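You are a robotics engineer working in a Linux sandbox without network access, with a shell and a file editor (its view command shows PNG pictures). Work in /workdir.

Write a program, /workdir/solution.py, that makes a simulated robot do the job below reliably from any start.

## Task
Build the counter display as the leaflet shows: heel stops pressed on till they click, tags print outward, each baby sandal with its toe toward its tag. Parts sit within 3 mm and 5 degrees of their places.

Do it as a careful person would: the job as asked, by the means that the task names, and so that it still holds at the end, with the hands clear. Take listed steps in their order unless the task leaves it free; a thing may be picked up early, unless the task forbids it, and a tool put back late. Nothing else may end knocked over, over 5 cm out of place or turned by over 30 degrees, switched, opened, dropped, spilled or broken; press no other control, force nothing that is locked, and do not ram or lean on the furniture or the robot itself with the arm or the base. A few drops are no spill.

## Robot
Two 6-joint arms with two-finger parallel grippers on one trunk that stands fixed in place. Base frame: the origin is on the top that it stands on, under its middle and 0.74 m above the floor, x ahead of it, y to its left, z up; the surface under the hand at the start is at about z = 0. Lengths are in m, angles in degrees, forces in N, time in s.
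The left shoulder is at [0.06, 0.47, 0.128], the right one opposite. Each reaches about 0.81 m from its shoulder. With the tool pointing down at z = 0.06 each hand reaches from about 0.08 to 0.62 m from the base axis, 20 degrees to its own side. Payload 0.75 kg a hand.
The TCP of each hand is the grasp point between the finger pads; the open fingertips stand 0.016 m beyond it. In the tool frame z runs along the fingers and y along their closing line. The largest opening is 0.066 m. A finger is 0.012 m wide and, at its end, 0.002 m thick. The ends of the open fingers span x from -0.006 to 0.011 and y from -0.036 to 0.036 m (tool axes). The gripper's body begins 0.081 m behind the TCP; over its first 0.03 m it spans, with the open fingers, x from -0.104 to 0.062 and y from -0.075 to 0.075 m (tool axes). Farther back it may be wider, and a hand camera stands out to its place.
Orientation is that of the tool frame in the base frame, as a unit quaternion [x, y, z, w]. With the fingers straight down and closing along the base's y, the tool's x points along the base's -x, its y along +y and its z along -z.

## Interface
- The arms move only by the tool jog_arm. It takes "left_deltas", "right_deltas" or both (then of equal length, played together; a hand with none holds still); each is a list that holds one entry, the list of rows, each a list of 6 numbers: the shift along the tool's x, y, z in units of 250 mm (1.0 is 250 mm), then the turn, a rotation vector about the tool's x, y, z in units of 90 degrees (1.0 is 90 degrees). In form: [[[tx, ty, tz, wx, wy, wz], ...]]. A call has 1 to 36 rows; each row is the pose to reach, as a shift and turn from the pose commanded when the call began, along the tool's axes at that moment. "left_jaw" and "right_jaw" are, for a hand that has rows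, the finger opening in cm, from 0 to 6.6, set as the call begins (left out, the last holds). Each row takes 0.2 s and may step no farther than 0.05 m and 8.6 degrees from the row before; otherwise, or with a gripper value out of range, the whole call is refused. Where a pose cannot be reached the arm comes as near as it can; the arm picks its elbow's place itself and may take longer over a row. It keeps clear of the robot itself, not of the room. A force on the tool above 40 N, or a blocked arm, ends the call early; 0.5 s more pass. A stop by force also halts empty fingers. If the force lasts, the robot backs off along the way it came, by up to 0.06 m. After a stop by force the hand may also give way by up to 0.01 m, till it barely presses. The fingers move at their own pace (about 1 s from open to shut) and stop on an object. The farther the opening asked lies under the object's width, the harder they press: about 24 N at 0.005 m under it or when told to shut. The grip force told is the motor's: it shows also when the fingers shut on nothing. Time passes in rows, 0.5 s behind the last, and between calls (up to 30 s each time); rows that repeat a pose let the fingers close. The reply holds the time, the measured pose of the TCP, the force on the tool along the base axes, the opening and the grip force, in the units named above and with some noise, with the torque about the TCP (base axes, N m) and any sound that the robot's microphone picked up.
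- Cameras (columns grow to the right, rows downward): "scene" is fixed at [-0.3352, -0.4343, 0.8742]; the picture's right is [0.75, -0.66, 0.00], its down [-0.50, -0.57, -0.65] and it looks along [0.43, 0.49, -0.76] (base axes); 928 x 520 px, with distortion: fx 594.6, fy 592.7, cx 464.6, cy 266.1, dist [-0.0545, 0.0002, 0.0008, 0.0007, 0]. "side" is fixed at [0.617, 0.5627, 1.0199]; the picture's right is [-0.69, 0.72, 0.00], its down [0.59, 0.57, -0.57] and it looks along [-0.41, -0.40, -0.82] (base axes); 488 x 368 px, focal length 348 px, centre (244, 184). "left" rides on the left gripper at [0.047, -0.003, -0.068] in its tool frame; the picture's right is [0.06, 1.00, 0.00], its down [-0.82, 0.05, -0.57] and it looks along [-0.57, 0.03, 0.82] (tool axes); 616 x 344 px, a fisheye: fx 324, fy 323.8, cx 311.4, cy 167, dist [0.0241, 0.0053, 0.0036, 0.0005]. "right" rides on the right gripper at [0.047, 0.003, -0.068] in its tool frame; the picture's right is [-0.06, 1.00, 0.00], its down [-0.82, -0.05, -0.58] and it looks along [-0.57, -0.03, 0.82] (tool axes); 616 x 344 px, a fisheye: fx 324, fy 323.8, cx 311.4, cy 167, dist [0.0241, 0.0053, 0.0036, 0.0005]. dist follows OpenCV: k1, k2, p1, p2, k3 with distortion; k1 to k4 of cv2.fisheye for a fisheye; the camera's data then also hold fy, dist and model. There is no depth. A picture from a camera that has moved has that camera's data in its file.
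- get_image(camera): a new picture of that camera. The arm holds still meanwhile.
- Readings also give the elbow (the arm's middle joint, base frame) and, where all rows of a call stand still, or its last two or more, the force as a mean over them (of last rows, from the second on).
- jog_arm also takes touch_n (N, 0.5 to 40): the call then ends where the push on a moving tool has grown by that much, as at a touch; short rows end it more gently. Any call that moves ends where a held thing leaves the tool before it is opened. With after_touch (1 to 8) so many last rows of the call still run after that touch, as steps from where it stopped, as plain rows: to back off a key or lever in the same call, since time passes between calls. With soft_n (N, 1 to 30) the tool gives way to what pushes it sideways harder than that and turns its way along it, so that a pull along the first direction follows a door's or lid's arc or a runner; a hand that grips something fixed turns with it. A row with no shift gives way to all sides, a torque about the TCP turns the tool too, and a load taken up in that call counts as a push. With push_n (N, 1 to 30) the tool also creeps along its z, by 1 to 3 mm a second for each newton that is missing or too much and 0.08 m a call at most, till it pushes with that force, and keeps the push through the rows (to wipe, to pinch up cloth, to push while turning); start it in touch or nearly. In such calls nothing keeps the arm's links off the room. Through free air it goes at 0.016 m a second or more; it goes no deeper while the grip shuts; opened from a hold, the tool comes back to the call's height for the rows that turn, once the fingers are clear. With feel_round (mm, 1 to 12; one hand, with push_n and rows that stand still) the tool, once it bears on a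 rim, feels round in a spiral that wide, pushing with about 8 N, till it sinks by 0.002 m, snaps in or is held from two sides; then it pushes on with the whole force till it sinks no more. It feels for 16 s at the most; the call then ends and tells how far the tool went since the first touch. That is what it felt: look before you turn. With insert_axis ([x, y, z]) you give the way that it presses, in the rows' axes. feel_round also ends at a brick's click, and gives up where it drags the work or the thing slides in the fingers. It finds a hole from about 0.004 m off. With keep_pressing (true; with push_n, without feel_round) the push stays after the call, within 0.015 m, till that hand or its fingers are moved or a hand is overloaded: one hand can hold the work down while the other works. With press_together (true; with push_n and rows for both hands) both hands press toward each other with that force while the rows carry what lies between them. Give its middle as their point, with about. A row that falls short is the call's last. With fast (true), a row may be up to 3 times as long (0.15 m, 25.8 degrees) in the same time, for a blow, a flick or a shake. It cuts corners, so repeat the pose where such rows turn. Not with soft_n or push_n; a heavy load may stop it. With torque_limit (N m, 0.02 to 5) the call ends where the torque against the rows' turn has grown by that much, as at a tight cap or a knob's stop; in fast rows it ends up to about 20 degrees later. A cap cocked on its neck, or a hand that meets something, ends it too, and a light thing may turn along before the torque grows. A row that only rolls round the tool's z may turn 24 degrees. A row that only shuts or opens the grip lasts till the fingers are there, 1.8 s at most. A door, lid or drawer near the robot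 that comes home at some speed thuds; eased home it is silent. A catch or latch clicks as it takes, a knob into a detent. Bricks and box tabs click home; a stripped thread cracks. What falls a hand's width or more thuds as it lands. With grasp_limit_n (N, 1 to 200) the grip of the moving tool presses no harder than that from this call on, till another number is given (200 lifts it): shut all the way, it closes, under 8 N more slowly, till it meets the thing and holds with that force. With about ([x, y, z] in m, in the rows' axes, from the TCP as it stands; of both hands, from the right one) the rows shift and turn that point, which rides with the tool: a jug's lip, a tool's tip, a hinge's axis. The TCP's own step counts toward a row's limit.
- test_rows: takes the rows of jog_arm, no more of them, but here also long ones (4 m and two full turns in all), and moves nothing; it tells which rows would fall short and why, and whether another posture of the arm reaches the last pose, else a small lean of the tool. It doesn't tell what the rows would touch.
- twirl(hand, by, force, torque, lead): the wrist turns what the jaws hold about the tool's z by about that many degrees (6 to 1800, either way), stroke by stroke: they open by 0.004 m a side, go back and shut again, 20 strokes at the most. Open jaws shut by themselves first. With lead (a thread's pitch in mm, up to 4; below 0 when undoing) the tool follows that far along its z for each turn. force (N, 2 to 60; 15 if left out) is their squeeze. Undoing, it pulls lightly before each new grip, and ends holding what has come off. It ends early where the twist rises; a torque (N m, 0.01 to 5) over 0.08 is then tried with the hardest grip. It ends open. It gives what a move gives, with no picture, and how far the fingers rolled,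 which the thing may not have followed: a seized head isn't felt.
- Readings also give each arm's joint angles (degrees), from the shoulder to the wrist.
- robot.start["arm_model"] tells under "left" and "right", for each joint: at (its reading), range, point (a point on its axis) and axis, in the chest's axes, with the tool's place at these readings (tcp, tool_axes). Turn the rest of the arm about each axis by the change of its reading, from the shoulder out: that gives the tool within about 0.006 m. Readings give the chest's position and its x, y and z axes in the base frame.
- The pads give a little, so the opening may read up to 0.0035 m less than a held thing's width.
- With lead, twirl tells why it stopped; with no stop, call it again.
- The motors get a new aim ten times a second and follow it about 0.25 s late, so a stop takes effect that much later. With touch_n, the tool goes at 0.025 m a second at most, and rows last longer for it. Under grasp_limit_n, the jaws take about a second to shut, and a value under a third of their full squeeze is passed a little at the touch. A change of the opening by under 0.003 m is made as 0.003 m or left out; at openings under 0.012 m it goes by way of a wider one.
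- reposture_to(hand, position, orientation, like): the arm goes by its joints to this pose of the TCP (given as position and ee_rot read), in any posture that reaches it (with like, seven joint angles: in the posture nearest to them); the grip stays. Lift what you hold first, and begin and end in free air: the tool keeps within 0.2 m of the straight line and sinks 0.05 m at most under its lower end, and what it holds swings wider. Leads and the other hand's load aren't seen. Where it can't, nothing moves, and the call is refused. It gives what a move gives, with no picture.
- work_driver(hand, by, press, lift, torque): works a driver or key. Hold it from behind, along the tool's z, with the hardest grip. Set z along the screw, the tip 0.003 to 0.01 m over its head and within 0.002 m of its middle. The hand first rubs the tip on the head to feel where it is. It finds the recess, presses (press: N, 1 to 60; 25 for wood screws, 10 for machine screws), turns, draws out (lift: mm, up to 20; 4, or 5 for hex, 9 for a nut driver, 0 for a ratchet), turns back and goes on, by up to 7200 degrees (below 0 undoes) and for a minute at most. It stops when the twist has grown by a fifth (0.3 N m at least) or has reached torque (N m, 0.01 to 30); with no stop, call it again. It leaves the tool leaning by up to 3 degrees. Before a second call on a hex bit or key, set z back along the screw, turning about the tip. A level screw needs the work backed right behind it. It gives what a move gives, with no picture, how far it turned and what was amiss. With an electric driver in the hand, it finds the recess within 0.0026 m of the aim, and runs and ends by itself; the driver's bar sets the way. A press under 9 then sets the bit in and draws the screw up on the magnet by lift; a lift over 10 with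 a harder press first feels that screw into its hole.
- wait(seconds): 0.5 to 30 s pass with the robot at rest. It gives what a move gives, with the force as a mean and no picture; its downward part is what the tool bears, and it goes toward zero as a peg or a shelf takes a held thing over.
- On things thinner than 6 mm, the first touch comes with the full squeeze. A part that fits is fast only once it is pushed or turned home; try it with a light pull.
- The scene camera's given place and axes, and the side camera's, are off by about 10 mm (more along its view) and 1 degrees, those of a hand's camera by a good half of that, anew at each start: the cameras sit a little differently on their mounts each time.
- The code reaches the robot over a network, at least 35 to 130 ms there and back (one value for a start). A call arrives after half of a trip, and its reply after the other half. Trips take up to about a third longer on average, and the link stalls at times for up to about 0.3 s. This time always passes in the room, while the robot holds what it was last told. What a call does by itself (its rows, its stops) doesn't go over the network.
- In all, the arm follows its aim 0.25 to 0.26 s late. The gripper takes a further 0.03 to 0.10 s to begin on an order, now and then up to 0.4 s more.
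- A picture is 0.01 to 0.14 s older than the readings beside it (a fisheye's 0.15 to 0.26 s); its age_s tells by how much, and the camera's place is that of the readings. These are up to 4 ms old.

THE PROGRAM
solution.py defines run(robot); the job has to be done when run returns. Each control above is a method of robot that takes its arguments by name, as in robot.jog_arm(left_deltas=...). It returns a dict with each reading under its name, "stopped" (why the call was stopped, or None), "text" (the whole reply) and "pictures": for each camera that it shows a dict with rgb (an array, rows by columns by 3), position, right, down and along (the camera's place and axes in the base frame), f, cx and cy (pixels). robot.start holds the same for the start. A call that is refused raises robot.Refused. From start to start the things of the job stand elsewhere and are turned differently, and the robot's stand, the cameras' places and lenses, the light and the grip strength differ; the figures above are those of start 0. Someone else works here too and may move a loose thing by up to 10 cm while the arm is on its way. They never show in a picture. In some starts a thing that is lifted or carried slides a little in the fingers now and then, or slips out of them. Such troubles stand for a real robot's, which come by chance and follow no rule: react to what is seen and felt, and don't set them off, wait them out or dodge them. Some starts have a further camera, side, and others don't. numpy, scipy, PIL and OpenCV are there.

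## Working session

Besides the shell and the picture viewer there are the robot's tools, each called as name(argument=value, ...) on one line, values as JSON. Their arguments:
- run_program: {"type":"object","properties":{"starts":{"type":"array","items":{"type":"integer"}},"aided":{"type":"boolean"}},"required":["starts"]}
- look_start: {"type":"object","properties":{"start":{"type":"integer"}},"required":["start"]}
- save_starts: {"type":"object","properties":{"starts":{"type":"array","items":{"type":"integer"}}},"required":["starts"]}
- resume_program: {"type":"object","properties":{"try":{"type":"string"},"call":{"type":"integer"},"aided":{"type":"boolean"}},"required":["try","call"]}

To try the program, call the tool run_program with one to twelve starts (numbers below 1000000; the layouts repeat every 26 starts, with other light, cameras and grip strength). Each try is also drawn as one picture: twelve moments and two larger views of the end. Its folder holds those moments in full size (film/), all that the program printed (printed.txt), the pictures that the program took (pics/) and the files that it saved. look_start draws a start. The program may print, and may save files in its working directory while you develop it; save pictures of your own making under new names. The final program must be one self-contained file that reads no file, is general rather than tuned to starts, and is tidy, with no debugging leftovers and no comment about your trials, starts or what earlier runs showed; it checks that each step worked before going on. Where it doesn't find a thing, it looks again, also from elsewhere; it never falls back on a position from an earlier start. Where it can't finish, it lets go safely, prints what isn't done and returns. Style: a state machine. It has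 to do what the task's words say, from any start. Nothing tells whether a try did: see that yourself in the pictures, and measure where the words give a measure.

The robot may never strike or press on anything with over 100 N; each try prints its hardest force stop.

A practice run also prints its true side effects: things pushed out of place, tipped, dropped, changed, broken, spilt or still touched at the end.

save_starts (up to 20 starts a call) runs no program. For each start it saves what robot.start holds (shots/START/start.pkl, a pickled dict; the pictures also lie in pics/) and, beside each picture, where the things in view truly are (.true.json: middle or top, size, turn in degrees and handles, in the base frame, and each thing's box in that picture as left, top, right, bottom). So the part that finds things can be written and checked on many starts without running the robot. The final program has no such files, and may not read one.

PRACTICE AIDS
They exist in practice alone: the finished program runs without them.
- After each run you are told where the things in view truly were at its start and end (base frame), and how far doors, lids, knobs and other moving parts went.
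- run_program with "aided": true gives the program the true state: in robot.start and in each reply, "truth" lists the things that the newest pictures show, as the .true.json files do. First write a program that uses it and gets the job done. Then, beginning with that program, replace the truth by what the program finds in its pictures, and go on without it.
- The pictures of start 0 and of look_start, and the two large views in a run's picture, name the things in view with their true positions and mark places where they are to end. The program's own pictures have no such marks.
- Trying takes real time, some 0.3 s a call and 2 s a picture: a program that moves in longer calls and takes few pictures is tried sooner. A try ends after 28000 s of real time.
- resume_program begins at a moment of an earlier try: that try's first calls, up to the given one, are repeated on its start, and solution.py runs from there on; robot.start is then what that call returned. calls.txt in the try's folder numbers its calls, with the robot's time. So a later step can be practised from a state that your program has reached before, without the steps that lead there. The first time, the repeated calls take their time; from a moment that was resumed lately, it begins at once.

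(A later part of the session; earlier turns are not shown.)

```bash
cd /workdir && cat build.py && cat src/z_job.py
```

```text
"""build.py dev [K=V | file.py ...] | final"""
import glob,sys,re,base64,zlib
mode=sys.argv[1] if len(sys.argv)>1 else 'dev'
s=''.join(open(f).read() for f in sorted(glob.glob('/workdir/src/[a-z]_*.py')))
if mode=='final': s=''.join(l for l in s.splitlines(True) if not l.rstrip().endswith('# dev'))
else: s+='\n\n'+open('/workdir/dev/recorder.py').read()+'\n'+'\n'.join(open(a).read() if a.endswith('.py') else a for a in sys.argv[2:])
open('/workdir/solution.py','w').write(s.rstrip('\n')+'\n')
compile(s,'solution.py','exec');print(len(s.splitlines()),'lines')
# ---------------------------------------------------------------- the job

SEEN_BEFORE = spread([4 * MM, 4 * MM, 1.2 * MM], np.array([0.25, 0.25, 4]) * DEG)
IN_DISPLAY = spread([1.5 * MM, 1.5 * MM, 1.2 * MM], np.array([0.15, 0.15, 0.4]) * DEG)
AS_IT_IS = spread(0.2 * MM, 0.2 * DEG)
ENTRY_SHIFTS = 0.9 * MM * np.array([0 * X, 0 * X, 0 * X, X, -X, Y, -Y])
LIGHT_GRIP, FULL_GRIP = 1.0, 200.0
MOST_TROUBLES, MOST_STATES = 16, 700


class Job:
    """The state machine: each state is a method that returns the next one."""

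    def __init__(self, robot):
        self.arms = [Arm(robot, name) for name in ("left", "right")]
        self.calibration, self.room, self.steps = Calibration(self.arms), Room(self.arms), leaflet_steps()
        self.seats = sum(self.steps, [])
        self.things, self.views, self.unconfirmed, self.parked = [], [], [], set()
        self.failed_grips = {seat.kind: [] for seat in self.seats}
        self.plate = self.seat = self.move = self.hold = self.goal = self.spot = None
        self.arm, self.is_in_doubt = self.arms[0], False
        self.entries = self.searches = self.troubles = 0

    # ------------------------------------------------------------ what is where

    def other(self, arm):
        return self.arms[arm is self.arms[0]]

    def parking(self, arm):
        return arm.joints(perch(arm, 12 * DEG, 0.28, 0.28))

    def furniture(self):
        return TRUNK + self.room.solids()

    def missing(self):
        kinds = [seat.kind for seat in self.seats]
        for thing in self.things:
            kinds.remove(thing.kind)
        return kinds

    def others(self, thing):
        """The parts apart from this one, and apart from a heel stop that travels with its shelf."""
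        return [other for other in self.things if other is not thing and not other.is_riding()]

    def space(self, arm, without=None):
        """Everything that an arm could run into."""
        other = self.other(arm)
        return space_of(self.others(without), self.furniture() + link_solids(other.frames(other.q)) + [TABLE]
                        + ([] if self.plate is None else placed(self.plate, PLATE_SOLIDS)))

    def occluders(self, view, without=None):
        return space_of(self.others(without), view.robot_shape + self.room.leaflet_solids())

    def planner(self, thing, others=None, ahead=()):
        fixed = {arm: self.furniture() + link_solids(self.other(arm).frames(self.parking(self.other(arm)))) for arm in self.arms}
        others = [other for other in others or self.others(thing) if other is not thing]
        return Planner(self.arms, thing, others, fixed, self.plate, self.failed_grips[thing.kind], ahead)

    def put_in_seat(self, thing, seat):
        thing.T, thing.seat, seat.thing = seat.pose(self.plate), seat, thing

    def unseat(self, thing):
        if thing.seat is not None:
            thing.seat.thing, thing.seat = None, None

    def forget(self, thing):
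        """Has a part sought afresh."""
        self.unseat(thing)
        self.things.remove(thing)
        self.is_in_doubt = True

    # ------------------------------------------------------------ getting about

    def high_router(self, arm):
        """Routes that stay above any part, seen or not."""
        return Router(arm, self.space(arm) + [PARTS_ZONE], arm.opening)

    def go_high(self, arm, q):
        """Takes an empty hand to these joint angles over the top of everything; tells whether there was a way."""
        router, ways = self.high_router(arm), []
        is_high = router.gap(arm.q) > 0.01
        if not is_high:
            ways = Router(arm, self.space(arm), arm.opening).ways_out(arm.q)[1:]
            ways.sort(key=lambda way: (-min(router.gap(way[-1]), 0.025), len(way)))
        for way in ways[:2] + [[arm.q]]:
            rest = router.route(way[-1], q)
            if rest is not None:
                self.parked.discard(arm)
                self.arm = arm
                arm.follow(way[1:] + rest, FULL_OPENING if is_high else None)
                return True
        return False

    def park(self, arm):
        if arm not in self.parked and not self.go_high(arm, self.parking(arm)):
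            raise Hitch(f"the {arm.name} arm finds no way to its parking place")
        self.parked.add(arm)

    def go_to(self, arm, T, opening, shunned=()):
        """Takes an empty hand to a pose among the parts, with the other arm out of the way."""
        self.park(self.other(arm))
        self.parked.discard(arm)
        self.arm, q = arm, arm.joints(T)
        for more in (shunned, ()) if q is not None else ():
            path = Router(arm, self.space(arm) + more, max(arm.opening, opening)).route(arm.q, q)
            if path is not None:
                return arm.follow(path, opening)
        raise Hitch(f"the {arm.name} arm finds no way there")

    def carry_route(self, start, place, hold):
        """The joint waypoints that take the part of the present move to just over a berth, or None."""
        arm, thing = place.arm, self.move.thing
        q = arm.joints(shifted(place.part @ inverse(hold), Z * place.rise))
        router = Router(arm, self.space(arm, thing), place.grip.width, apply(hold, part_skin(thing.kind)))
        return None if q is None else router.route(start, q)

    # ------------------------------------------------------------ looking

    def look(self, arm):
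        view, other = arm.look(), self.other(arm)
        view.robot_shape = TRUNK + link_solids(other.frames(other.q)) + link_solids(arm.frames(arm.q))[:2]
        note_view(view)  # dev
        return view

    def sight_plate(self, arm):
        view = self.look(arm)
        self.views.append(view)
        if sum(s.arm is arm and not s.of_plate for s in self.calibration.sightings) < 3:
            self.calibration.see_fingers(view)
        seen = self.calibration.see_plate(view, Space(view.robot_shape))
        self.plate = self.calibration.plate
        return seen

    def lookout(self, arm, options, centre, radius):
        """Goes to the option that best shows what is still unseen within a circle; tells whether one was worth it."""
        spots, worth = self.room.wanted(self.plate)
        worth = worth * np.where(spots[:, 1] * arm.chain.side < 0.1, 1.0, 0.2) * (norm(spots - centre) < radius)
        router, hiding = self.high_router(arm), space_of([thing for thing in self.things if thing.seat], TRUNK + self.room.leaflet_solids())
        gains = [(worth @ shown(arm, q, spots, hiding)) / (1 + 0.15 * abs(q - arm.q).max()) for q in options]
        for k in np.argsort(gains)[::-1]:
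            if gains[k] > 12 and router.gap(options[k]) > 0.025 and self.go_high(arm, options[k]):
                del options[k]
                return True
        return False

    def confirm(self, thing, view, prior=SEEN_BEFORE):
        """Corrects a part's pose by a close view; tells whether the part is there."""
        occluders = self.occluders(view, thing) + placed(self.plate, PLATE_SOLIDS[:1])
        fit = best_fit(view, thing.kind.outline, [thing.T], prior, 16, occluders, thing.kind.roughness)
        note_fit("confirm", view, thing.kind.outline, fit, thing.T)  # dev
        painted, in_view = paint_share(thing.kind, fit.T, [view], occluders)
        is_plain = support(fit) > 0.85 and fit.matched > 22
        there = is_plain or (support(fit) > 0.85 * thing.kind.least_support and (painted > thing.kind.least_paint / 2 or in_view == 0))
        if there:
            thing.T = fit.T
        return there

    def is_holding(self):
        return self.hold is not None and self.is_closed_on(self.move.pick.grip)

    def is_closed_on(self, grip):
        return max(grip.width - 0.007, 0.001) < self.arm.opening < grip.width + 0.007

    def see_hold(self, view):
        """Measures how the part lies in the fingers; tells how well the picture bears that out."""
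        thing, kind = self.move.thing, self.move.thing.kind
        if not self.is_holding():
            raise Trouble(f"the {kind.name} has left the fingers")
        prior = spread(np.array([3, 0.4, 3]) * MM, np.array([0.5, 10 if kind.swings else 4, 0.5]) * DEG, view.tool[:3, :3])
        outline = partial(in_frame, kind.held_outline, self.hold)
        fit = best_fit(view, outline, [view.tool], prior, 24, roughness=kind.roughness)
        if support(fit) < 0.75:
            starts = [view.tool @ pose((x * 0.004, 0, z * 0.004), rot_y(a * 7 * DEG)) for x, z, a in np.r_[np.eye(3), -np.eye(3)]]
            starts += [view.tool @ pose(self.hold[:3, 2] * lift, rot_y(swing)) for swing in kind.swings for lift in (0.002, 0.005)]
            fit = best_fit(view, outline, [view.tool] + starts, prior, 24, roughness=kind.roughness)
        unchanged = fit_outline([view], outline, view.tool, AS_IT_IS, (2,), roughness=kind.roughness, lenient=True)
        is_credible = (is_within(fit.T, view.tool, 1.2 * MM, 1.5 * DEG) or is_clearly_better(fit, unchanged)
                       or (self.entries > 0 and fit.matched > unchanged.matched + 1))
        note_fit("hold %s %.0f" % ("+" if is_credible else "-", unchanged.matched), view, outline, fit, view.tool, True)  # dev
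        if support(fit) > 0.35 and is_credible:
            self.hold = inverse(view.tool) @ fit.T @ self.hold
        thing.T = view.tool @ self.hold
        return support(fit)

    def see_seat(self, view, seat):
        """Where a seat is, as this view shows it."""
        outline, T, base = plate_outline, self.plate, None
        if seat.base is not None:
            outline, T, base = SHELF.seated_outline, seat.base.pose(self.plate), seat.base.thing
        fit = best_fit(view, outline, [T], IN_DISPLAY, 12, self.occluders(view, base))
        note_fit("seat", view, outline, fit, T)  # dev
        is_seen = fit.matched > 10 and support(fit) > 0.45
        is_odd = not is_within(fit.T, T, 3.5 * MM, 2 * DEG) if is_seen else fit.expected > 30 and support(fit) < 0.3
        if is_odd and seat.doubts < 2:
            seat.doubts += 1
            raise Trouble(f"the place for the {seat.name} does not look as it should")
        if is_seen:
            seat.seen_off[view.arm] = fit.T @ inverse(T)
        return seat.seen_off.get(view.arm, pose()) @ T @ seat.place

    def verify(self, seat, view):
        """Checks in a view that a part sits in its seat; a part that lies off it is to be placed again."""
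        thing, T = seat.thing, self.see_seat(view, seat)
        kind, occluders = thing.kind, self.occluders(view, thing) + placed(self.plate, PLATE_SOLIDS[:1])
        fit = best_fit(view, kind.seated_outline, [T @ slip for slip in kind.slips], kind.just_placed, 12, occluders, kind.roughness)
        note_fit("verify " + kind.name, view, kind.seated_outline, fit, T)  # dev
        painted, in_view = paint_share(kind, fit.T, [view], occluders)
        if in_view > 0.4 and painted < kind.least_paint / 3 and support(fit) < 0.4:
            raise Trouble(f"the {seat.name} is not there")
        if fit.matched > 12 and merit(kind, fit) > 0:
            thing.T = fit.T
            thing.weigh_mark(view, occluders)
            if thing.sits_well(T) or thing.has_clicked:
                self.put_in_seat(thing, seat)
            else:
                print(f"The {seat.name} sits badly and is placed again.")
                self.unseat(thing)

    # ------------------------------------------------------------ states: getting to know the table

    def calibrate(self):
        for arm in self.arms:
            self.park(self.other(arm))
            for bearing, radius, z, tilt in ((62, 0.36, 0.3, 0), (64, 0.48, 0.28, -10), (45, 0.36, 0.3, 0), (75, 0.4, 0.3, 0)):
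                q = arm.joints(perch(arm, bearing * DEG, radius, z, tilt * DEG))
                if q is not None and self.go_high(arm, q) and self.sight_plate(arm):
                    break
            else:
                raise Trouble("the plate is not in sight")
            for q in in_order(arm.aim, self.calibration.best_viewpoints(arm, self.high_router(arm), 6)):
                if self.go_high(arm, q):
                    self.sight_plate(arm)
            self.room.redraw(self.views)
            options = lookouts(arm)
            for _ in range(10):
                self.room.find_leaflet(self.plate)
                if not self.lookout(arm, options, np.zeros(3), np.inf):
                    break
                self.sight_plate(arm)
                self.room.add(self.views[-1])
        return self.take_stock

    def take_stock(self):
        self.room.redraw(self.views)
        self.room.find_leaflet(self.plate)
        fixed = TRUNK + self.room.leaflet_solids() + placed(self.plate, PLATE_SOLIDS[:1])
        self.things += find_parts(self.views, self.missing(), self.things, fixed)
        note("stock", "missing", [k.name for k in self.missing()], "plate", show(self.plate), len(self.views))  # dev
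        return self.choose

    def search(self):
        """Looks over the table afresh, in ever wider circles round the trouble spot, until every part is accounted for.

        As long as no part gets placed, each search takes more pictures than the last before it trusts them."""
        self.views, self.is_in_doubt, self.searches = [], False, self.searches + 1
        self.room.covered[:] = 0
        for radius in (0.15, 0.35, np.inf):
            for arm in sorted(self.arms, key=lambda arm: norm(arm.chain.shoulder - self.spot)):
                options, before = lookouts(arm), len(self.views)
                self.park(self.other(arm))
                while len(self.views) < before + 8 and self.lookout(arm, options, self.spot, radius):
                    self.views.append(self.look(arm))
                    self.room.add(self.views[-1])
                if len(self.views) > max(before, 7 * (self.searches - 1)) and self.review():
                    return self.choose
        if len(self.views) <= 7 * (self.searches - 1):
            self.review()
        return self.choose

    def review(self):
        """Brings the plate and the parts up to date by the newest views; tells whether all parts are known."""
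        self.follow_plate()
        if self.room.leaflet is None:
            self.room.find_leaflet(self.plate)
        fixed = TRUNK + self.room.leaflet_solids() + placed(self.plate, PLATE_SOLIDS[:1])
        for thing in self.others(None):
            if not is_still_there(thing, self.views, space_of(self.others(thing), fixed)):
                note("gone", thing.kind.name, show(thing.T))  # dev
< truncated lines 287-361 >
...      """A move that fetches a part for a later seat from where the display would wall it in, or None."""
        step = next(k for k, step in enumerate(self.steps) if seat in step)
        earlier = sum(self.steps[:step], [])
        ahead = [Thing(other.kind, other.pose(self.plate)) for other in earlier if other.thing is None]
        staying = [thing for thing in self.things if thing.seat or all(thing.kind is not other.kind for other in earlier)]
        for thing in self.loose(seat.kind):
            if not thing.is_judged and norm(thing.middle() - self.plate[:3, 3]) < 0.33:
                thing.is_judged = True
                later = min((berth.cost for berth in self.planner(thing, staying + ahead).best_berths(1)), default=np.inf)
                move = later > 5 and self.planner(thing, ahead=ahead).relay(seat, later + RELAY_COST)
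                if move:
                    return move
        return None

    def study(self):
        """Takes a closer look at a part whose front or top is still in doubt."""
        thing, options = self.move.thing, []
        thing.studies, self.spot = thing.studies + 1, thing.middle()
        random = np.random.default_rng(thing.studies)
        for arm in self.arms:
            router = Router(arm, self.planner(thing).spaces(arm, thing.T)[1] + thing.solids(), FULL_OPENING)
            for yaw, tilt, distance in random.uniform((-np.pi, -0.6, 0.17), (np.pi, 0.6, 0.32), (200, 3)):
                R = rot_z(yaw) @ rot_y(tilt) @ DOWN
                T = pose(self.spot - R @ apply(arm.mount, Z * distance), R)
                if arm.strain(T) < 3 and router.gap(arm.solve(T)) > ROUTE_MARGIN:
                    view = arm.preview(arm.solve(T))
                    clarity = thing.kind.marks(view, thing.T, self.occluders(view, thing))[1][thing.evidence.argmin()]
                    options += [(clarity - 0.1 * arm.strain(T), arm, T)] * bool(clarity > 0.5)
        note("STUDY", thing.kind.name, thing.evidence, len(options))  # dev
        if options:
            _, arm, T = max(options, key=lambda option: option[0])
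            self.go_to(arm, T, FULL_OPENING)
            view = self.look(arm)
            if self.confirm(thing, view):
                thing.weigh_mark(view, self.occluders(view, thing))
        return self.choose

    def approach(self):
        note_move(self.move, self.seat)  # dev
        thing, pick = self.move.thing, self.move.pick
        was, self.spot = thing.T, thing.middle()
        leeway = cylinder(0.16, 0, apply(was, part_skin(thing.kind))[:, 2].max(), *self.spot[:2])
        above = lifted(pick.part @ pick.grip.T, pick.rise)
        self.park(self.other(pick.arm))
        if not self.carry_route(pick.arm.solve(above), self.move.place, inverse(pick.grip.T)):
            raise Hitch(f"there would be no way to carry the {thing.kind.name}")
        self.go_to(pick.arm, above, pick.opening, [leeway])
        view = self.look(pick.arm)
        found_again = any(kind is thing.kind and norm(place - self.spot) < 0.004 for kind, place in self.unconfirmed)
        prior = SEEN_BEFORE if is_upright(was) and was[2, 3] < PLATE_TOP + 0.01 else thing.kind.just_placed if thing.placings else DROPPED
        if not self.confirm(thing, view, prior) and not found_again:
            self.forget(thing)
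            self.unconfirmed.append((thing.kind, self.spot))
            raise Trouble(f"the {thing.kind.name} is not where it was")
        if thing.weigh_mark(view, self.occluders(view, thing)) or not is_within(thing.T, was, 0.006, 6 * DEG):
            return self.choose
        self.move = self.move._replace(pick=pick._replace(part=thing.T @ inverse(was) @ pick.part))
        return self.grasp

    def grasp(self):
        thing, pick = self.move.thing, self.move.pick
        arm, T = pick.arm, pick.part @ pick.grip.T
        self.failed_grips[thing.kind].append(pick.grip.T)
        for height in sorted({pick.rise - HOVER + 0.012, pick.rise - HOVER + 0.003, 0.006, 0.0}, reverse=True):
            arm.glide(lifted(T, height))
            note("  down %.0f" % (height / MM), difference(arm.tool(), lifted(T, height))[:3] / MM, arm.bearing)  # dev
            if arm.bearing > 14 and arm.tool()[2, 3] > T[2, 3] + 0.004:
                self.forget(thing)
                raise Trouble(f"the fingers met something on their way down to the {thing.kind.name}")
        arm.set_jaw(0, grasp_limit_n=FULL_GRIP)
        note("  grip", arm.opening, arm.squeeze, difference(arm.tool(), T)[:3] / MM)  # dev
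        if not self.is_closed_on(pick.grip):
            self.forget(thing)
            raise Trouble(f"the fingers missed the {thing.kind.name}")
        ideal = inverse(pick.grip.T)
        self.hold = nudged(ideal, difference(inverse(arm.tool()) @ pick.part, ideal) * [1, 0, 1, 0, 1, 0])
        arm.glide(lifted(T, pick.rise), touching=True)
        return self.carry

    def held(self):
        """The berth in which the part is now in the hand."""
        pick = self.move.pick
        return pick._replace(grip=pick.grip._replace(T=inverse(self.hold)))

    def moves_on(self):
        """Where the part in the fingers may go, the best first: on its way, aside, or back to where it lay."""
        move, held, planner = self.move, self.held(), self.planner(self.move.thing)
        if move.place is not None:
            if not is_within(held.grip.T, move.place.grip.T, 0.004, 5 * DEG):
                yield planner.onward(held, self.seat, move.seat is None)
            yield move
        yield planner.onward(held, self.seat, True)
        yield move._replace(place=held, seat=None)

    def carry(self):
        """Takes the part to just over its place, by the way that it really lies in the fingers."""
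        thing, arm = self.move.thing, self.arm
        if arm.squeeze < 10:
            arm.set_jaw(0, grasp_limit_n=FULL_GRIP)
        self.see_hold(self.look(arm))
        for self.move in filter(None, self.moves_on()):
            path = self.carry_route(arm.q, self.move.place, self.hold)
            if path:
                break
        else:
            raise Hitch(f"there is no way to carry the {thing.kind.name}")
        self.move = self.move._replace(place=self.move.place._replace(grip=self.held().grip))
        note_move(self.move, self.seat)  # dev
        arm.follow(path, stride=0.03)
        if thing.kind is STOP and self.move.seat is not None:
            arm.set_jaw(0, grasp_limit_n=LIGHT_GRIP)
        return self.hover

    def hover(self):
        """Takes a last look at the part in the fingers and at its place below."""
        view = self.look(self.arm)
        self.see_hold(view)
        if not is_within(inverse(self.hold), self.move.place.grip.T, 0.004, 5 * DEG):
            return self.carry
        self.goal = self.move.place.part
        self.spot = self.spot if self.is_in_doubt else self.goal[:3, 3]
        if self.move.seat is not None:
            self.goal = self.see_seat(view, self.seat) @ inverse(self.seat.pose(self.plate)) @ self.goal
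        return self.set_down

    def set_down(self):
        """Lowers the part onto its place. A heel stop is held so lightly that it gives way before the shelf does."""
        kind, arm, seated = self.move.thing.kind, self.arm, self.move.seat is not None
        T, engage, level = self.goal @ inverse(self.hold), kind.engage * seated, self.goal[2, 3]
        arm.line_up(shifted(T, Z * engage + ENTRY_SHIFTS[self.entries] * bool(engage)), self.hold[:3, 3], kind.aim if seated else 3 * MM)
        arm.sink(self.hold[:3, 3], level + (engage - 0.0045 if engage else MM))
        if engage and kind is not STOP and (arm.tool() @ self.hold)[2, 3] < level + engage - 0.0025:
            arm.glide(shifted(T, -Z * 0.002), 0.004, touching=True)
        if not seated or self.has_arrived(kind):
            return self.let_go
        self.entries += 1
        if self.entries == len(ENTRY_SHIFTS):
            raise Trouble(f"the {self.seat.name} does not go in")
        arm.glide(shifted(T, Z * self.move.place.rise), touching=True)
        return self.hover

    def has_arrived(self, kind):
        """Whether the part in the fingers has found its seat; the demands ease with each try."""
        is_plain = kind is not STOP or self.see_hold(self.look(self.arm)) > 0.57 - 0.04 * self.entries
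        miss = difference(self.arm.tool() @ self.hold, self.goal)
        note("  set", miss / np.repeat([MM, DEG], 3), self.arm.reply[self.arm.name + "_force"], self.arm.squeeze)  # dev
        if kind is STOP:
            return is_plain and miss[2] < 0.0065 and norm(miss[:2]) < 0.003 and norm(miss[3:5]) < 10 * DEG
        return miss[2] < 0.0035 if kind.engage else norm(miss[:2]) < (1.2 + 0.3 * self.entries) * MM

    def let_go(self):
        thing, arm, place = self.move.thing, self.arm, self.move.place
        arm.set_jaw(place.opening, grasp_limit_n=FULL_GRIP)
        thing.T, thing.studies, self.hold, self.searches = self.goal, 0, None, 0
        if self.move.seat is not None or not is_within(self.goal, self.move.pick.part, 0.02, 20 * DEG):
            self.failed_grips[thing.kind].clear()
        if self.move.seat is not None:
            self.put_in_seat(thing, self.seat)
            thing.placings += 1
        arm.rise(self.planner(thing).clearance(place.grip, self.goal))
        return self.check

    def check(self):
        thing = self.move.thing
        if thing.seat is not None:
            self.verify(thing.seat, self.look(self.arm))
        elif not self.move.pick.grip.is_firm:
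            self.forget(thing)
        elif not self.confirm(thing, self.look(self.arm)):
            raise Trouble(f"the {thing.kind.name} did not stay where it was put")
        return self.choose

    def press_home(self):
        """Presses a heel stop until it clicks, rocking the hand's weight from the shelf over onto the stop."""
        shelf, stop = self.seat.base.pose(self.plate), self.seat.thing
        self.spot, options = stop.middle(), []
        for arm, (T, tip, cost) in itertools.product(self.arms, straddles()):
            tools = np.array([shelf @ T, shifted(shelf @ T, Z * (HOVER + 0.012))])
            cost += arm.strain(tools).max() + (arm is not self.arm)
            if cost < np.inf:
                room = Router(arm, self.planner(stop).spaces(arm, shelf)[1], FULL_OPENING).body_gaps(arm.solve(tools[0]), 0.03).min()
                options += [(cost + 4 * ramp(room, 0.025, 0.0) ** 2, arm, T, tip)] * bool(room > 0.005)
        if not options:
            raise Hitch(f"neither hand reaches the {self.seat.name}")
        _, arm, T, tip = min(options, key=lambda option: option[0])
        note("PRESS", arm.name, show(T), _)  # dev
        self.go_to(arm, shifted(shelf @ T, Z * HOVER), FULL_OPENING)
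        T = self.see_seat(self.look(arm), self.seat) @ inverse(self.seat.place) @ T
        clicks = arm.clicks
        arm.line_up(T, tip, MM)
        arm.sink(tip, apply(T, tip)[2] - MM)
        for _ in range(8):
            if arm.clicks == clicks and arm.bearing < 33:
                arm.bear_down(tip, 5.0, shelf[:3, 1] * 0.25 * DEG)
                note("  press", difference(arm.tool(), T) / np.repeat([MM, DEG], 3), arm.reply[arm.name + "_force"], arm.reply[arm.name + "_torque"], arm.opening)  # dev
        stop.has_clicked = arm.clicks > clicks
        arm.rise(HOVER + 0.01, Z)
        view = self.look(arm)
        self.verify(self.seat, view)
        self.verify(self.seat.base, view)
        if not stop.has_clicked:
            raise Trouble(f"the {self.seat.name} did not click")
        return self.choose

    # ------------------------------------------------------------ states: trouble and the end

    def meet(self, trouble):
        """Takes note of what went wrong and gives the state that deals with it."""
        print(f"Trouble: {trouble}.")
        self.troubles += 1
        self.is_in_doubt |= not isinstance(trouble, Hitch)
        if isinstance(trouble, Hitch) and self.move is not None:
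            self.failed_grips[self.move.thing.kind].append(self.move.pick.grip.T)
        return self.recover if self.troubles <= MOST_TROUBLES else self.give_up

    def recover(self):
        """Frees the hand and has it put aside what it holds."""
        arm = self.arm
        if not self.is_holding():
            if self.hold is not None:
                self.spot = arm.tool()[:3, 3] * [1, 1, 0]
                self.forget(self.move.thing)
            self.hold = None
            arm.set_jaw(max(arm.opening, self.move.pick.opening if self.move else 0.0), grasp_limit_n=FULL_GRIP)
        if arm.tool()[2, 3] < 0.22:
            arm.rise(0.04)
        arm.reset_aim()
        if self.hold is not None:
            self.move, self.entries = self.move._replace(place=None), 0
            return self.carry
        return self.choose if self.things else self.calibrate

    def inspect(self):
        """Looks the finished display over from above."""
        self.views, self.spot = [], self.plate[:3, 3]
        spots = np.array([seat.thing.middle() for seat in self.seats[-6:]])
        for arm in (self.arm, self.other(self.arm)):
            self.park(self.other(arm))
            options = sorted(lookouts(arm), key=lambda q: norm(arm.camera(q)[:3, 3] - spots.mean(0)) - shown(arm, q, spots, Space(TRUNK)).sum())
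            if any(self.high_router(arm).gap(q) > 0.025 and self.go_high(arm, q) for q in options):
                self.views.append(self.look(arm))
        if not self.review():
            raise Trouble("a part has left its place")
        return self.finish

    def finish(self):
        for arm in self.arms:
            self.park(arm)
        return None

    def give_up(self):
        """Lowers what the hand still holds until something bears it, lets go and clears the hands."""
        if self.is_holding():
            load = apply(self.hold, part_skin(self.move.thing.kind))
            for _ in range(40):
                if self.arm.bearing < 12 and apply(self.arm.tool(), load)[:, 2].min() > 2 * MM:
                    self.arm.glide(shifted(self.arm.tool(), -Z * 0.007), touching=True)
            self.arm.set_jaw(self.move.pick.opening, grasp_limit_n=FULL_GRIP)
            self.hold = None
            self.arm.rise(0.06)
        return self.finish

    def report(self):
        undone = [seat.name for seat in self.seats if not seat.is_done()]
        print("Not done: " + "; ".join(undone) + "." if undone else "The display is built.")


def run(robot):
    job = Job(robot)
    state = job.calibrate
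    state = job.choose if RESUME else state  # dev
    for _ in range(MOST_STATES):
        try:
            state = state()
        except Exception as trouble:
            note("TROUBLE", trouble if isinstance(trouble, Trouble) else traceback.format_exc())  # dev
            state = job.meet(trouble)
        if state is None or job.troubles > MOST_TROUBLES + 3:
            break
    job.report()
```

```bash
cd /workdir && sed -n 283,365p src/z_job.py; cat dev/recorder.py; python3 build.py dev "RESUME=('032_start235',745)"
```

```text
                for view in best_views(self.views, seat.thing.middle(), space_of(self.others(seat.thing), fixed), 1):
                    self.verify(seat, view)
        for seat in self.seats:
            if seat.thing is None and seat.kind in self.missing() and norm((seat.pose(self.plate)[:3, 3] - self.spot)[:2]) < 0.06:
                self.things += filter(None, [find_near(self.views, seat.kind, seat.pose(self.plate), space_of(self.things, fixed))])
                note("at seat", seat.name, seat.kind not in self.missing() and show(self.things[-1].T))  # dev
        shelves = [thing.solids()[0] for thing in self.things if thing.kind is SHELF]
        for ground in [TABLE] + placed(self.plate, PLATE_SOLIDS[:1]) + shelves:
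            if self.missing() and (ground is TABLE or len(self.views) > 2):
                found = find_parts(self.views, self.missing(), self.things, fixed, ground, fallen=True)
                note("found", [(t.kind.name, show(t.T)) for t in found])  # dev
                self.things += found
        for kind in self.missing() if len(self.views) > 2 else ():
            self.things += filter(None, [find_tumbled(self.views, kind, self.spot, self.things, fixed)])
            note("found tumbled", kind.name, kind not in self.missing() and show(self.things[-1].T))  # dev
        return not self.missing()

    def follow_plate(self):
        """Takes the display along if the views show that its plate has been moved."""
        for view in best_views(self.views, self.plate[:3, 3], Space(TRUNK), 1):
            occluders = self.occluders(view)
            fit = best_fit(view, plate_outline, [self.plate], SEEN_BEFORE, 12, occluders)
            if support(fit) < 0.5:
                fit = best_fit(view, plate_outline, [self.plate] + plate_guesses(view)[:8], SEEN_BEFORE, 20, Space(view.robot_shape))
            note_fit("plate", view, plate_outline, fit, self.plate)  # dev
            if fit.matched > 50 and support(fit) > 0.5 and not is_within(fit.T, self.plate, 2.5 * MM, DEG):
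                self.plate = pose(fit.T[:3, 3] * [1, 1, 0], rot_z(heading(fit.T)))
                for seat in self.seats:
                    if seat.thing is not None:
                        seat.thing.T = seat.pose(self.plate)

    # ------------------------------------------------------------ states: moving one part

    def choose(self):
        checkpoint(self)  # dev
        self.move, self.entries = None, 0
        if self.troubles >= MOST_TROUBLES:
            return self.finish
        if self.is_in_doubt:
            return self.search
        step = next((step for step in self.steps if not all(seat.is_done() for seat in step)), None)
        if step is None:
            return self.inspect
        for self.seat in step:
            if self.seat.thing is not None and not self.seat.is_done():
                return self.press_home
        for self.seat in self.seats[self.seats.index(step[-1]) + 1:]:
            self.move = self.early_move(self.seat)
            if self.move is not None:
                return self.approach
        for self.seat in (seat for seat in step if seat.thing is None):
            self.move = self.best_move(self.seat)
            if self.move is not None:
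                return self.study if self.move.thing.needs_study() else self.approach
        self.spot = self.plate[:3, 3]
        for thing in self.loose(self.seat.kind):
            self.things.remove(thing)
        raise Trouble(f"no {self.seat.kind.family} can be found and gripped")

    def loose(self, kind):
        return [thing for thing in self.things if thing.kind is kind and thing.seat is None]

    def best_move(self, seat):
        planners, best = [self.planner(thing) for thing in self.loose(seat.kind)], None
        for plan in (Planner.direct, Planner.relay, Planner.lay):
            for planner in planners if plan is Planner.direct or best is None or best.cost > RELAY_COST + 2 else ():
                best = plan(planner, seat, np.inf if best is None else best.cost) or best
        return best

    def early_move(self, seat):
        """A move that fetches a part for a later seat from where the display would wall it in, or None."""
        step = next(k for k, step in enumerate(self.steps) if seat in step)
        earlier = sum(self.steps[:step], [])
        ahead = [Thing(other.kind, other.pose(self.plate)) for other in earlier if other.thing is None]
        staying = [thing for thing in self.things if thing.seat or all(thing.kind is not other.kind for other in earlier)]
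        for thing in self.loose(seat.kind):
            if not thing.is_judged and norm(thing.middle() - self.plate[:3, 3]) < 0.33:
                thing.is_judged = True
                later = min((berth.cost for berth in self.planner(thing, staying + ahead).best_berths(1)), default=np.inf)
                move = later > 5 and self.planner(thing, ahead=ahead).relay(seat, later + RELAY_COST)
                if move:
                    return move
        return None
import pickle, traceback, time as _time, os, re, copy
np.set_printoptions(precision=1, suppress=True, linewidth=200)
RESUME=None;STOP_AFTER=None;VERBOSE=False
__import__('warnings').filterwarnings('ignore','Gimbal')
def show(T): return '(%.1f %.1f %.1f | %s)'%(*(T[:3,3]*1e3),' '.join('%.1f'%a for a in Rotation.from_matrix(T[:3,:3]).as_euler('xyz',True)))
class Recorder:
    def __init__(s, robot):
        s.robot=robot; s.Refused=robot.Refused; s.start=robot.start; s.log=[('start',{},s.slim(robot.start))]; s.extra={'views':[],'shapes':[],'fits':[],'calls':[]}; s.t=0; s.notes=open('notes.txt','w'); s.count=0; s.base=0
    def slim(s, r):
        r=dict(r); r['pictures']={k:{a:b for a,b in p.items() if a!='rgb'} for k,p in r.get('pictures',{}).items()}; return r
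    def __getattr__(s, name):
        f=getattr(s.robot,name)
        def call(**k):
            r=f(**k); s.log.append((name,k,s.slim(r))); s.t=r.get('t',s.t)
            if r.get('stopped') or heard(r): note('  !',name,r.get('stopped'),heard(r))
            return r
        return call
    def save(s): pickle.dump((s.log,s.extra),open('log.pkl','wb'))
def heard(r): return ' '.join(l for l in r.get('text','').splitlines() if re.search('sound|heard|click|thud',l))
def note(*a): print('%d t%.0f'%(len(REC.log)-1+REC.base,REC.t),*a,file=REC.notes,flush=True)
def note_view(v):
    v.index=len(REC.extra['views']);REC.extra['views'].append((len(REC.log)-1,v.arm.name,v.q,''));REC.extra['shapes'].append([tuple(s) for s in v.robot_shape])
def note_fit(label,view,outline,fit,T0,local=False):
    d=difference(fit.T,T0)
    if local: d=np.r_[d[:3]@T0[:3,:3],d[3:]@T0[:3,:3]]
    note('  %s v%d %.0f/%.0f'%(label,view.index,fit.matched,fit.expected),d/np.repeat([MM,DEG],3))
    REC.extra['fits'].append((label,view.index,view.project(apply(fit.T,np.vstack([e.points for e in outline(apply(inverse(fit.T),view.eye))])))))
def note_move(m,seat):
    tl=lambda b:round(np.degrees(np.arccos(min(1,-(b.part@b.grip.T)[2,2]))))
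    note('MOVE',m.thing.kind.name,show(m.thing.T),'->',seat.name if m.seat else 'relay '+show(m.place.part),m.pick.arm.name,'tilt',tl(m.pick),tl(m.place),'open %.0f'%(m.pick.opening*1e3),'cost %.1f %.1f'%(m.pick.cost,m.place.cost))
KINDS={k.name:k for k in POSTS+[SHELF,STOP]+TAGS+SANDALS}
class Pk(pickle.Pickler):
    def persistent_id(s,o):
        if isinstance(o,Kind): return o.name
        if o is REC: return 'REC'
        if isinstance(o,type) and o.__name__ in globals() and globals()[o.__name__] is o and o.__module__==Job.__module__: return 'class '+o.__name__
class Un(pickle.Unpickler):
    def persistent_load(s,k): return REC if k=='REC' else globals()[k[6:]] if k.startswith('class ') else KINDS[k]
def checkpoint(job):
    os.makedirs('cp',exist_ok=True);keep=job.views;job.views=[]
    try: Pk(open('cp/%d.pkl'%(len(REC.log)-1+REC.base),'wb')).dump(job)
    finally: job.views=keep
    REC.extra.update(plate=job.plate,faults={a.name:a.fault for a in job.arms},leaflet=job.room.leaflet,things=[(t.kind.name,t.T) for t in job.things])
    REC.save()
    if STOP_AFTER is not None and sum(s.is_done() for s in job.seats)>=STOP_AFTER: raise KeyboardInterrupt
_bf=best_fit
def best_fit(view,outline,starts,prior,widest,occluders=None,roughness=0.0):
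    fit=_bf(view,outline,starts,prior,widest,occluders,roughness);f=__import__('sys')._getframe(1);L=f.f_locals;job=L['self'];who=L.get('thing') or L.get('seat') or job.seat
    REC.extra['calls'].append(dict(label=f.f_code.co_name,kind=who.kind.name if who else 'shelf',view=view.index,tool=view.tool,T=view.T,opening=view.opening,starts=starts,prior=prior,widest=widest,occ=occluders and [tuple(s) for s in occluders.solids],fit=tuple(fit),hold=job.hold,grip=job.move and job.move.pick.grip.T,outline=getattr(outline,'__name__',''),call=len(REC.log)-1));return fit
_init=Job.__init__
def _restore(job,robot):
    if RESUME is None: return _init(job,robot)
    old=Un(open('/workdir/runs/%s/cp/%d.pkl'%RESUME,'rb')).load();REC.base=RESUME[1]
    job.__dict__.update(old.__dict__);job.__dict__.setdefault('searches',0);job.__dict__.setdefault('failed_grips',{t.kind:[] for t in job.seats})
    for t in job.seats: t.__dict__.setdefault('seen_off',{});t.__dict__.setdefault('doubts',0)
    for t in job.things:
        if np.ndim(t.evidence)==0: t.evidence=np.array([t.evidence if t.kind.has_front else np.inf,np.inf])
    for t in job.things: t.__dict__.setdefault('placings',0);t.__dict__.setdefault('studies',0)
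Job.__init__=_restore
_run=run
def run(robot):
    global REC
    REC=Recorder(robot)
    try: _run(REC)
    except KeyboardInterrupt: pass
    except Exception: traceback.print_exc(file=__import__('sys').stdout);note(traceback.format_exc())
    note('END cpu %.0f rss %.0f'%(_time.process_time(),__import__('resource').getrusage(0).ru_maxrss/1e3));REC.save()
2675 lines
```

resume_program(try="032_start235", call=745)

```text
start 235: the program ran to its end; ended at 1821 s after 164 calls; force stops 0; side effects: none; picture: runs/033_start235/film.png
truly, at the start (base frame, m): short post middle [0.424, 0.391, 0.024], turned -152.0 degrees; short post middle [0.418, 0.091, 0.024], turned 90.0 degrees; display shelf middle [0.22, 0.602, 0.009], turned 62.0 degrees; article tag middle [0.377, -0.237, 0.017], turned 12.0 degrees; baby sandal middle [0.341, -0.131, 0.028], turned -82.0 degrees; medium post middle [0.437, 0.225, 0.042], turned -145.0 degrees; medium post middle [0.336, 0.354, 0.042], turned 61.0 degrees; display shelf middle [0.184, 0.341, 0.009], turned -84.0 degrees; article tag middle [0.397, -0.046, 0.017], turned 110.0 degrees; baby sandal middle [0.068, -0.209, 0.024], turned 152.0 degrees; tall post middle [0.349, 0.417, 0.059], turned -55.0 degrees; tall post middle [0.515, 0.46, 0.059], turned -69.0 degrees; display shelf middle [0.406, 0.59, 0.009], turned -21.0 degrees; article tag middle [0.179, -0.306, 0.017], turned 30.0 degrees; baby sandal middle [0.164, -0.052, 0.027], turned -82.0 degrees; heel stop middle [0.449, -0.325, 0.011], turned -79.0 degrees
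truly, at the end (base frame, m): short post middle [0.225, 0.235, 0.048], turned 166.0 degrees; short post middle [0.325, 0.235, 0.048], turned 109.0 degrees; display shelf middle [0.275, 0.15, 0.108], turned -90.0 degrees; article tag middle [0.158, 0.234, 0.033], turned -90.0 degrees; baby sandal middle [0.267, 0.236, 0.101], turned -90.0 degrees; medium post middle [0.225, 0.15, 0.066], turned -62.0 degrees; medium post middle [0.325, 0.149, 0.066], turned 67.0 degrees; display shelf middle [0.275, 0.064, 0.143], turned -90.0 degrees; article tag middle [0.158, 0.149, 0.033], turned -89.0 degrees; baby sandal middle [0.266, 0.15, 0.132], turned -89.0 degrees; tall post middle [0.325, 0.065, 0.083], turned -103.0 degrees; tall post middle [0.225, 0.065, 0.083], turned -125.0 degrees; display shelf middle [0.274, 0.236, 0.073], turned -90.0 degrees; article tag middle [0.158, 0.065, 0.033], turned -90.0 degrees; baby sandal middle [0.266, 0.066, 0.17], turned -90.0 degrees; heel stop middle [0.35, 0.149, 0.119], turned 37.0 degrees
The red sandal in the left column sits badly and is placed again.
The display is built.
```

```bash
cd /workdir && grep -v "miss \|down\|sink\|still" runs/033_start235/notes.txt | cut -c1-200 | head -70
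```

```text
751 t1532   seat v1 51/51 [-0.5  0.   0.4 -0.  -0.  -0. ]
751 t1532   verify shelf v1 84/94 [-0.9  0.7  0.4 -0.2  0.4  0. ]
751 t1532   seat v1 51/51 [-0.5  0.   0.4 -0.  -0.  -0. ]
751 t1532   verify shelf v1 23/29 [-0.6 -0.4  0.2 -0.2  0.4 -0.8]
751 t1532 found []
770 t1564   plate v3 66/66 [ 0.3  0.6  0.1 -0.2  0.1 -0.1]
770 t1564   seat v3 66/66 [ 0.3  0.7  0.1 -0.1  0.  -0.1]
770 t1564   verify shelf v3 84/94 [-1.1 -0.5 -0.9  0.4 -0.   0.2]
770 t1564   seat v3 66/66 [ 0.3  0.7  0.1 -0.1  0.  -0.1]
770 t1564   verify shelf v3 66/83 [-0.4 -0.8  0.  -0.   0.4 -0.8]
770 t1564   seat v4 91/91 [-0.6  0.4  0.8 -0.  -0.  -0. ]
770 t1564   verify shelf v4 51/57 [ 0.9 -0.6 -0.4  0.3 -0.3  1. ]
770 t1564 found []
770 t1564 found []
770 t1564 found []
770 t1564 found []
770 t1564 found []
770 t1564     cloud 0.44 (69.2 171.2 25.6 | 76.1 14.4 -58.3)
770 t1564     cloud 0.39 (67.2 167.6 15.6 | 77.1 4.3 -54.3)
770 t1564     cloud 0.36 (69.2 175.0 33.0 | 75.3 16.4 -59.3)
770 t1564     cloud 0.34 (74.2 169.0 42.6 | 83.7 37.5 -63.1)
770 t1564     cloud 0.27 (79.0 168.2 54.1 | 75.6 47.7 -67.8)
770 t1564     cloud 0.26 (67.7 173.7 27.5 | 82.6 -13.9 -51.1)
770 t1564     cloud 0.25 (66.9 176.7 31.8 | 57.3 28.6 -66.5)
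770 t1564     cloud 0.23 (82.9 162.3 57.8 | 60.7 65.1 -78.0)
770 t1564     cloud 0.23 (71.8 177.4 59.7 | 69.2 57.1 -74.0)
770 t1564     cloud 0.22 (77.4 171.2 63.7 | 46.3 74.9 -96.0)
770 t1564     cloud 0.21 (74.8 164.9 45.0 | 98.4 34.0 -65.1)
770 t1564     cloud 0.21 (69.6 173.2 45.4 | 61.4 44.9 -69.2)
770 t1564     cloud 0.20 (67.4 171.8 25.2 | 67.0 -15.2 -48.6)
770 t1564     cloud 0.19 (77.0 164.2 54.7 | 94.4 44.1 -62.1)
770 t1564     cloud 0.18 (75.0 166.2 58.3 | 37.8 67.6 -90.1)
770 t1564     cloud 0.18 (70.1 168.4 35.0 | 104.1 17.0 -62.3)
770 t1564     tumbled red sandal (68.5 169.5 20.1 | 89.3 6.4 -57.0) 249/401 paint 0.94
770 t1564     tumbled red sandal (68.5 169.4 20.1 | 89.4 6.3 -56.9) 252/399 paint 0.94
770 t1564     tumbled red sandal (68.5 169.5 20.1 | 89.3 6.4 -56.9) 252/400 paint 0.94
770 t1564     tumbled red sandal (74.2 164.6 36.0 | 90.1 35.1 -62.6) 113/468 paint 0.67
770 t1564     tumbled red sandal (77.5 166.0 49.5 | 86.7 45.2 -65.6) 91/406 paint 0.58
770 t1564     tumbled red sandal (67.5 170.1 17.9 | 89.0 0.6 -55.6) 195/389 paint 0.92
770 t1564     tumbled red sandal (67.3 169.7 17.5 | 79.1 8.2 -57.2) 152/334 paint 0.89
770 t1564     tumbled red sandal (85.2 163.9 65.3 | 68.9 64.2 -74.2) 39/230 paint 0.48
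770 t1564     tumbled red sandal (73.0 175.1 55.3 | 55.0 62.8 -87.5) 34/301 paint 0.44
770 t1564     tumbled red sandal (78.8 173.1 64.6 | 41.6 74.7 -95.6) 34/252 paint 0.52
770 t1564     tumbled red sandal (74.8 162.1 36.1 | 93.6 35.8 -62.4) 124/480 paint 0.68
770 t1564     tumbled red sandal (69.8 170.5 36.3 | 60.6 42.0 -67.6) 66/454 paint 0.41
770 t1564     tumbled red sandal (65.9 166.4 10.4 | 67.2 -9.4 -53.2) 101/378 paint 0.77
770 t1564     tumbled red sandal (74.5 161.1 43.6 | 99.3 39.3 -61.2) 99/447 paint 0.57
770 t1564     tumbled red sandal (73.9 163.7 50.4 | 35.0 67.5 -90.3) 37/252 paint 0.45
770 t1564     tumbled red sandal (68.4 169.3 20.2 | 89.9 6.2 -56.9) 254/406 paint 0.94
770 t1564 found tumbled red sandal (68.5 169.4 20.1 | 89.4 6.3 -56.9)
770 t1564 MOVE red sandal (68.5 169.4 20.1 | 89.4 6.3 -56.9) -> relay (64.0 172.0 18.0 | 35.0 0.0 105.0) left tilt 6 55 open 43 cost 0.0 2.6
773 t1594   confirm v8 47/54 [ 0.2  0.   0.5 -0.5  0.  -0.3]
778 t1600   grip 0.0241 27.4 [ 0.8 -0.  -1.4]
781 t1603   hold + 12 v9 20/48 [ 0.2 -0.3 -1.4 -0.  -0.9  0.4]
781 t1603 MOVE red sandal (69.4 169.7 77.6 | 89.3 5.2 -57.4) -> relay (64.0 172.0 18.0 | 35.0 0.0 105.0) left tilt 6 55 open 43 cost 0.0 2.6
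785 t1618   hold + 23 v10 24/46 [ 0.2 -0.2 -0.6  0.   0.6  0.5]
798 t1641   seat v11 71/72 [-0.9  0.4  0.2  0.  -0.   0.1]
798 t1641   verify shelf v11 41/48 [ 0.5  1.  -0.2 -0.1  0.2 -0.1]
798 t1641 found [('red sandal', '(57.9 168.1 -0.7 | 0.0 -0.1 101.0)')]
798 t1641 MOVE red sandal (57.9 168.1 -0.7 | 0.0 -0.1 101.0) -> red sandal in the left column left tilt 0 0 open 49 cost 0.0 0.5
801 t1650   confirm v13 51/72 [ 0.4 -0.1  0.2 -0.   0.  -0.2]
806 t1657   grip 0.0335 26.0 [ 0.3 -0.4  0.2]
809 t1660   hold + 47 v14 51/63 [ 0.2 -0.4  0.4 -0.2  0.4 -0.4]
809 t1660 MOVE red sandal (57.9 169.4 73.4 | -0.4 -0.7 101.2) -> red sandal in the left column left tilt 0 0 open 49 cost 0.0 0.5
813 t1671   hold + 30 v15 39/62 [ 1.3 -0.2 -2.  -0.6  0.5 -0.9]
813 t1671   seat v15 0/0 [0. 0. 0. 0. 0. 0.]
824 t1685   set [ 0.1 -1.1  2.5 -0.4 -0.4 -0.2] [-0.6, 0.2, 8.0] 26.3
828 t1690   seat v16 32/32 [-0.9  0.3  0.3 -0.   0.   0.1]
828 t1690   verify red sandal v16 41/75 [-1.6 -1.2 -0.   0.  -0.   1.3]
828 t1690 MOVE red sandal (267.7 235.0 72.2 | 0.0 0.0 1.7) -> red sandal in the left column left tilt 0 0 open 49 cost 0.1 0.1
```

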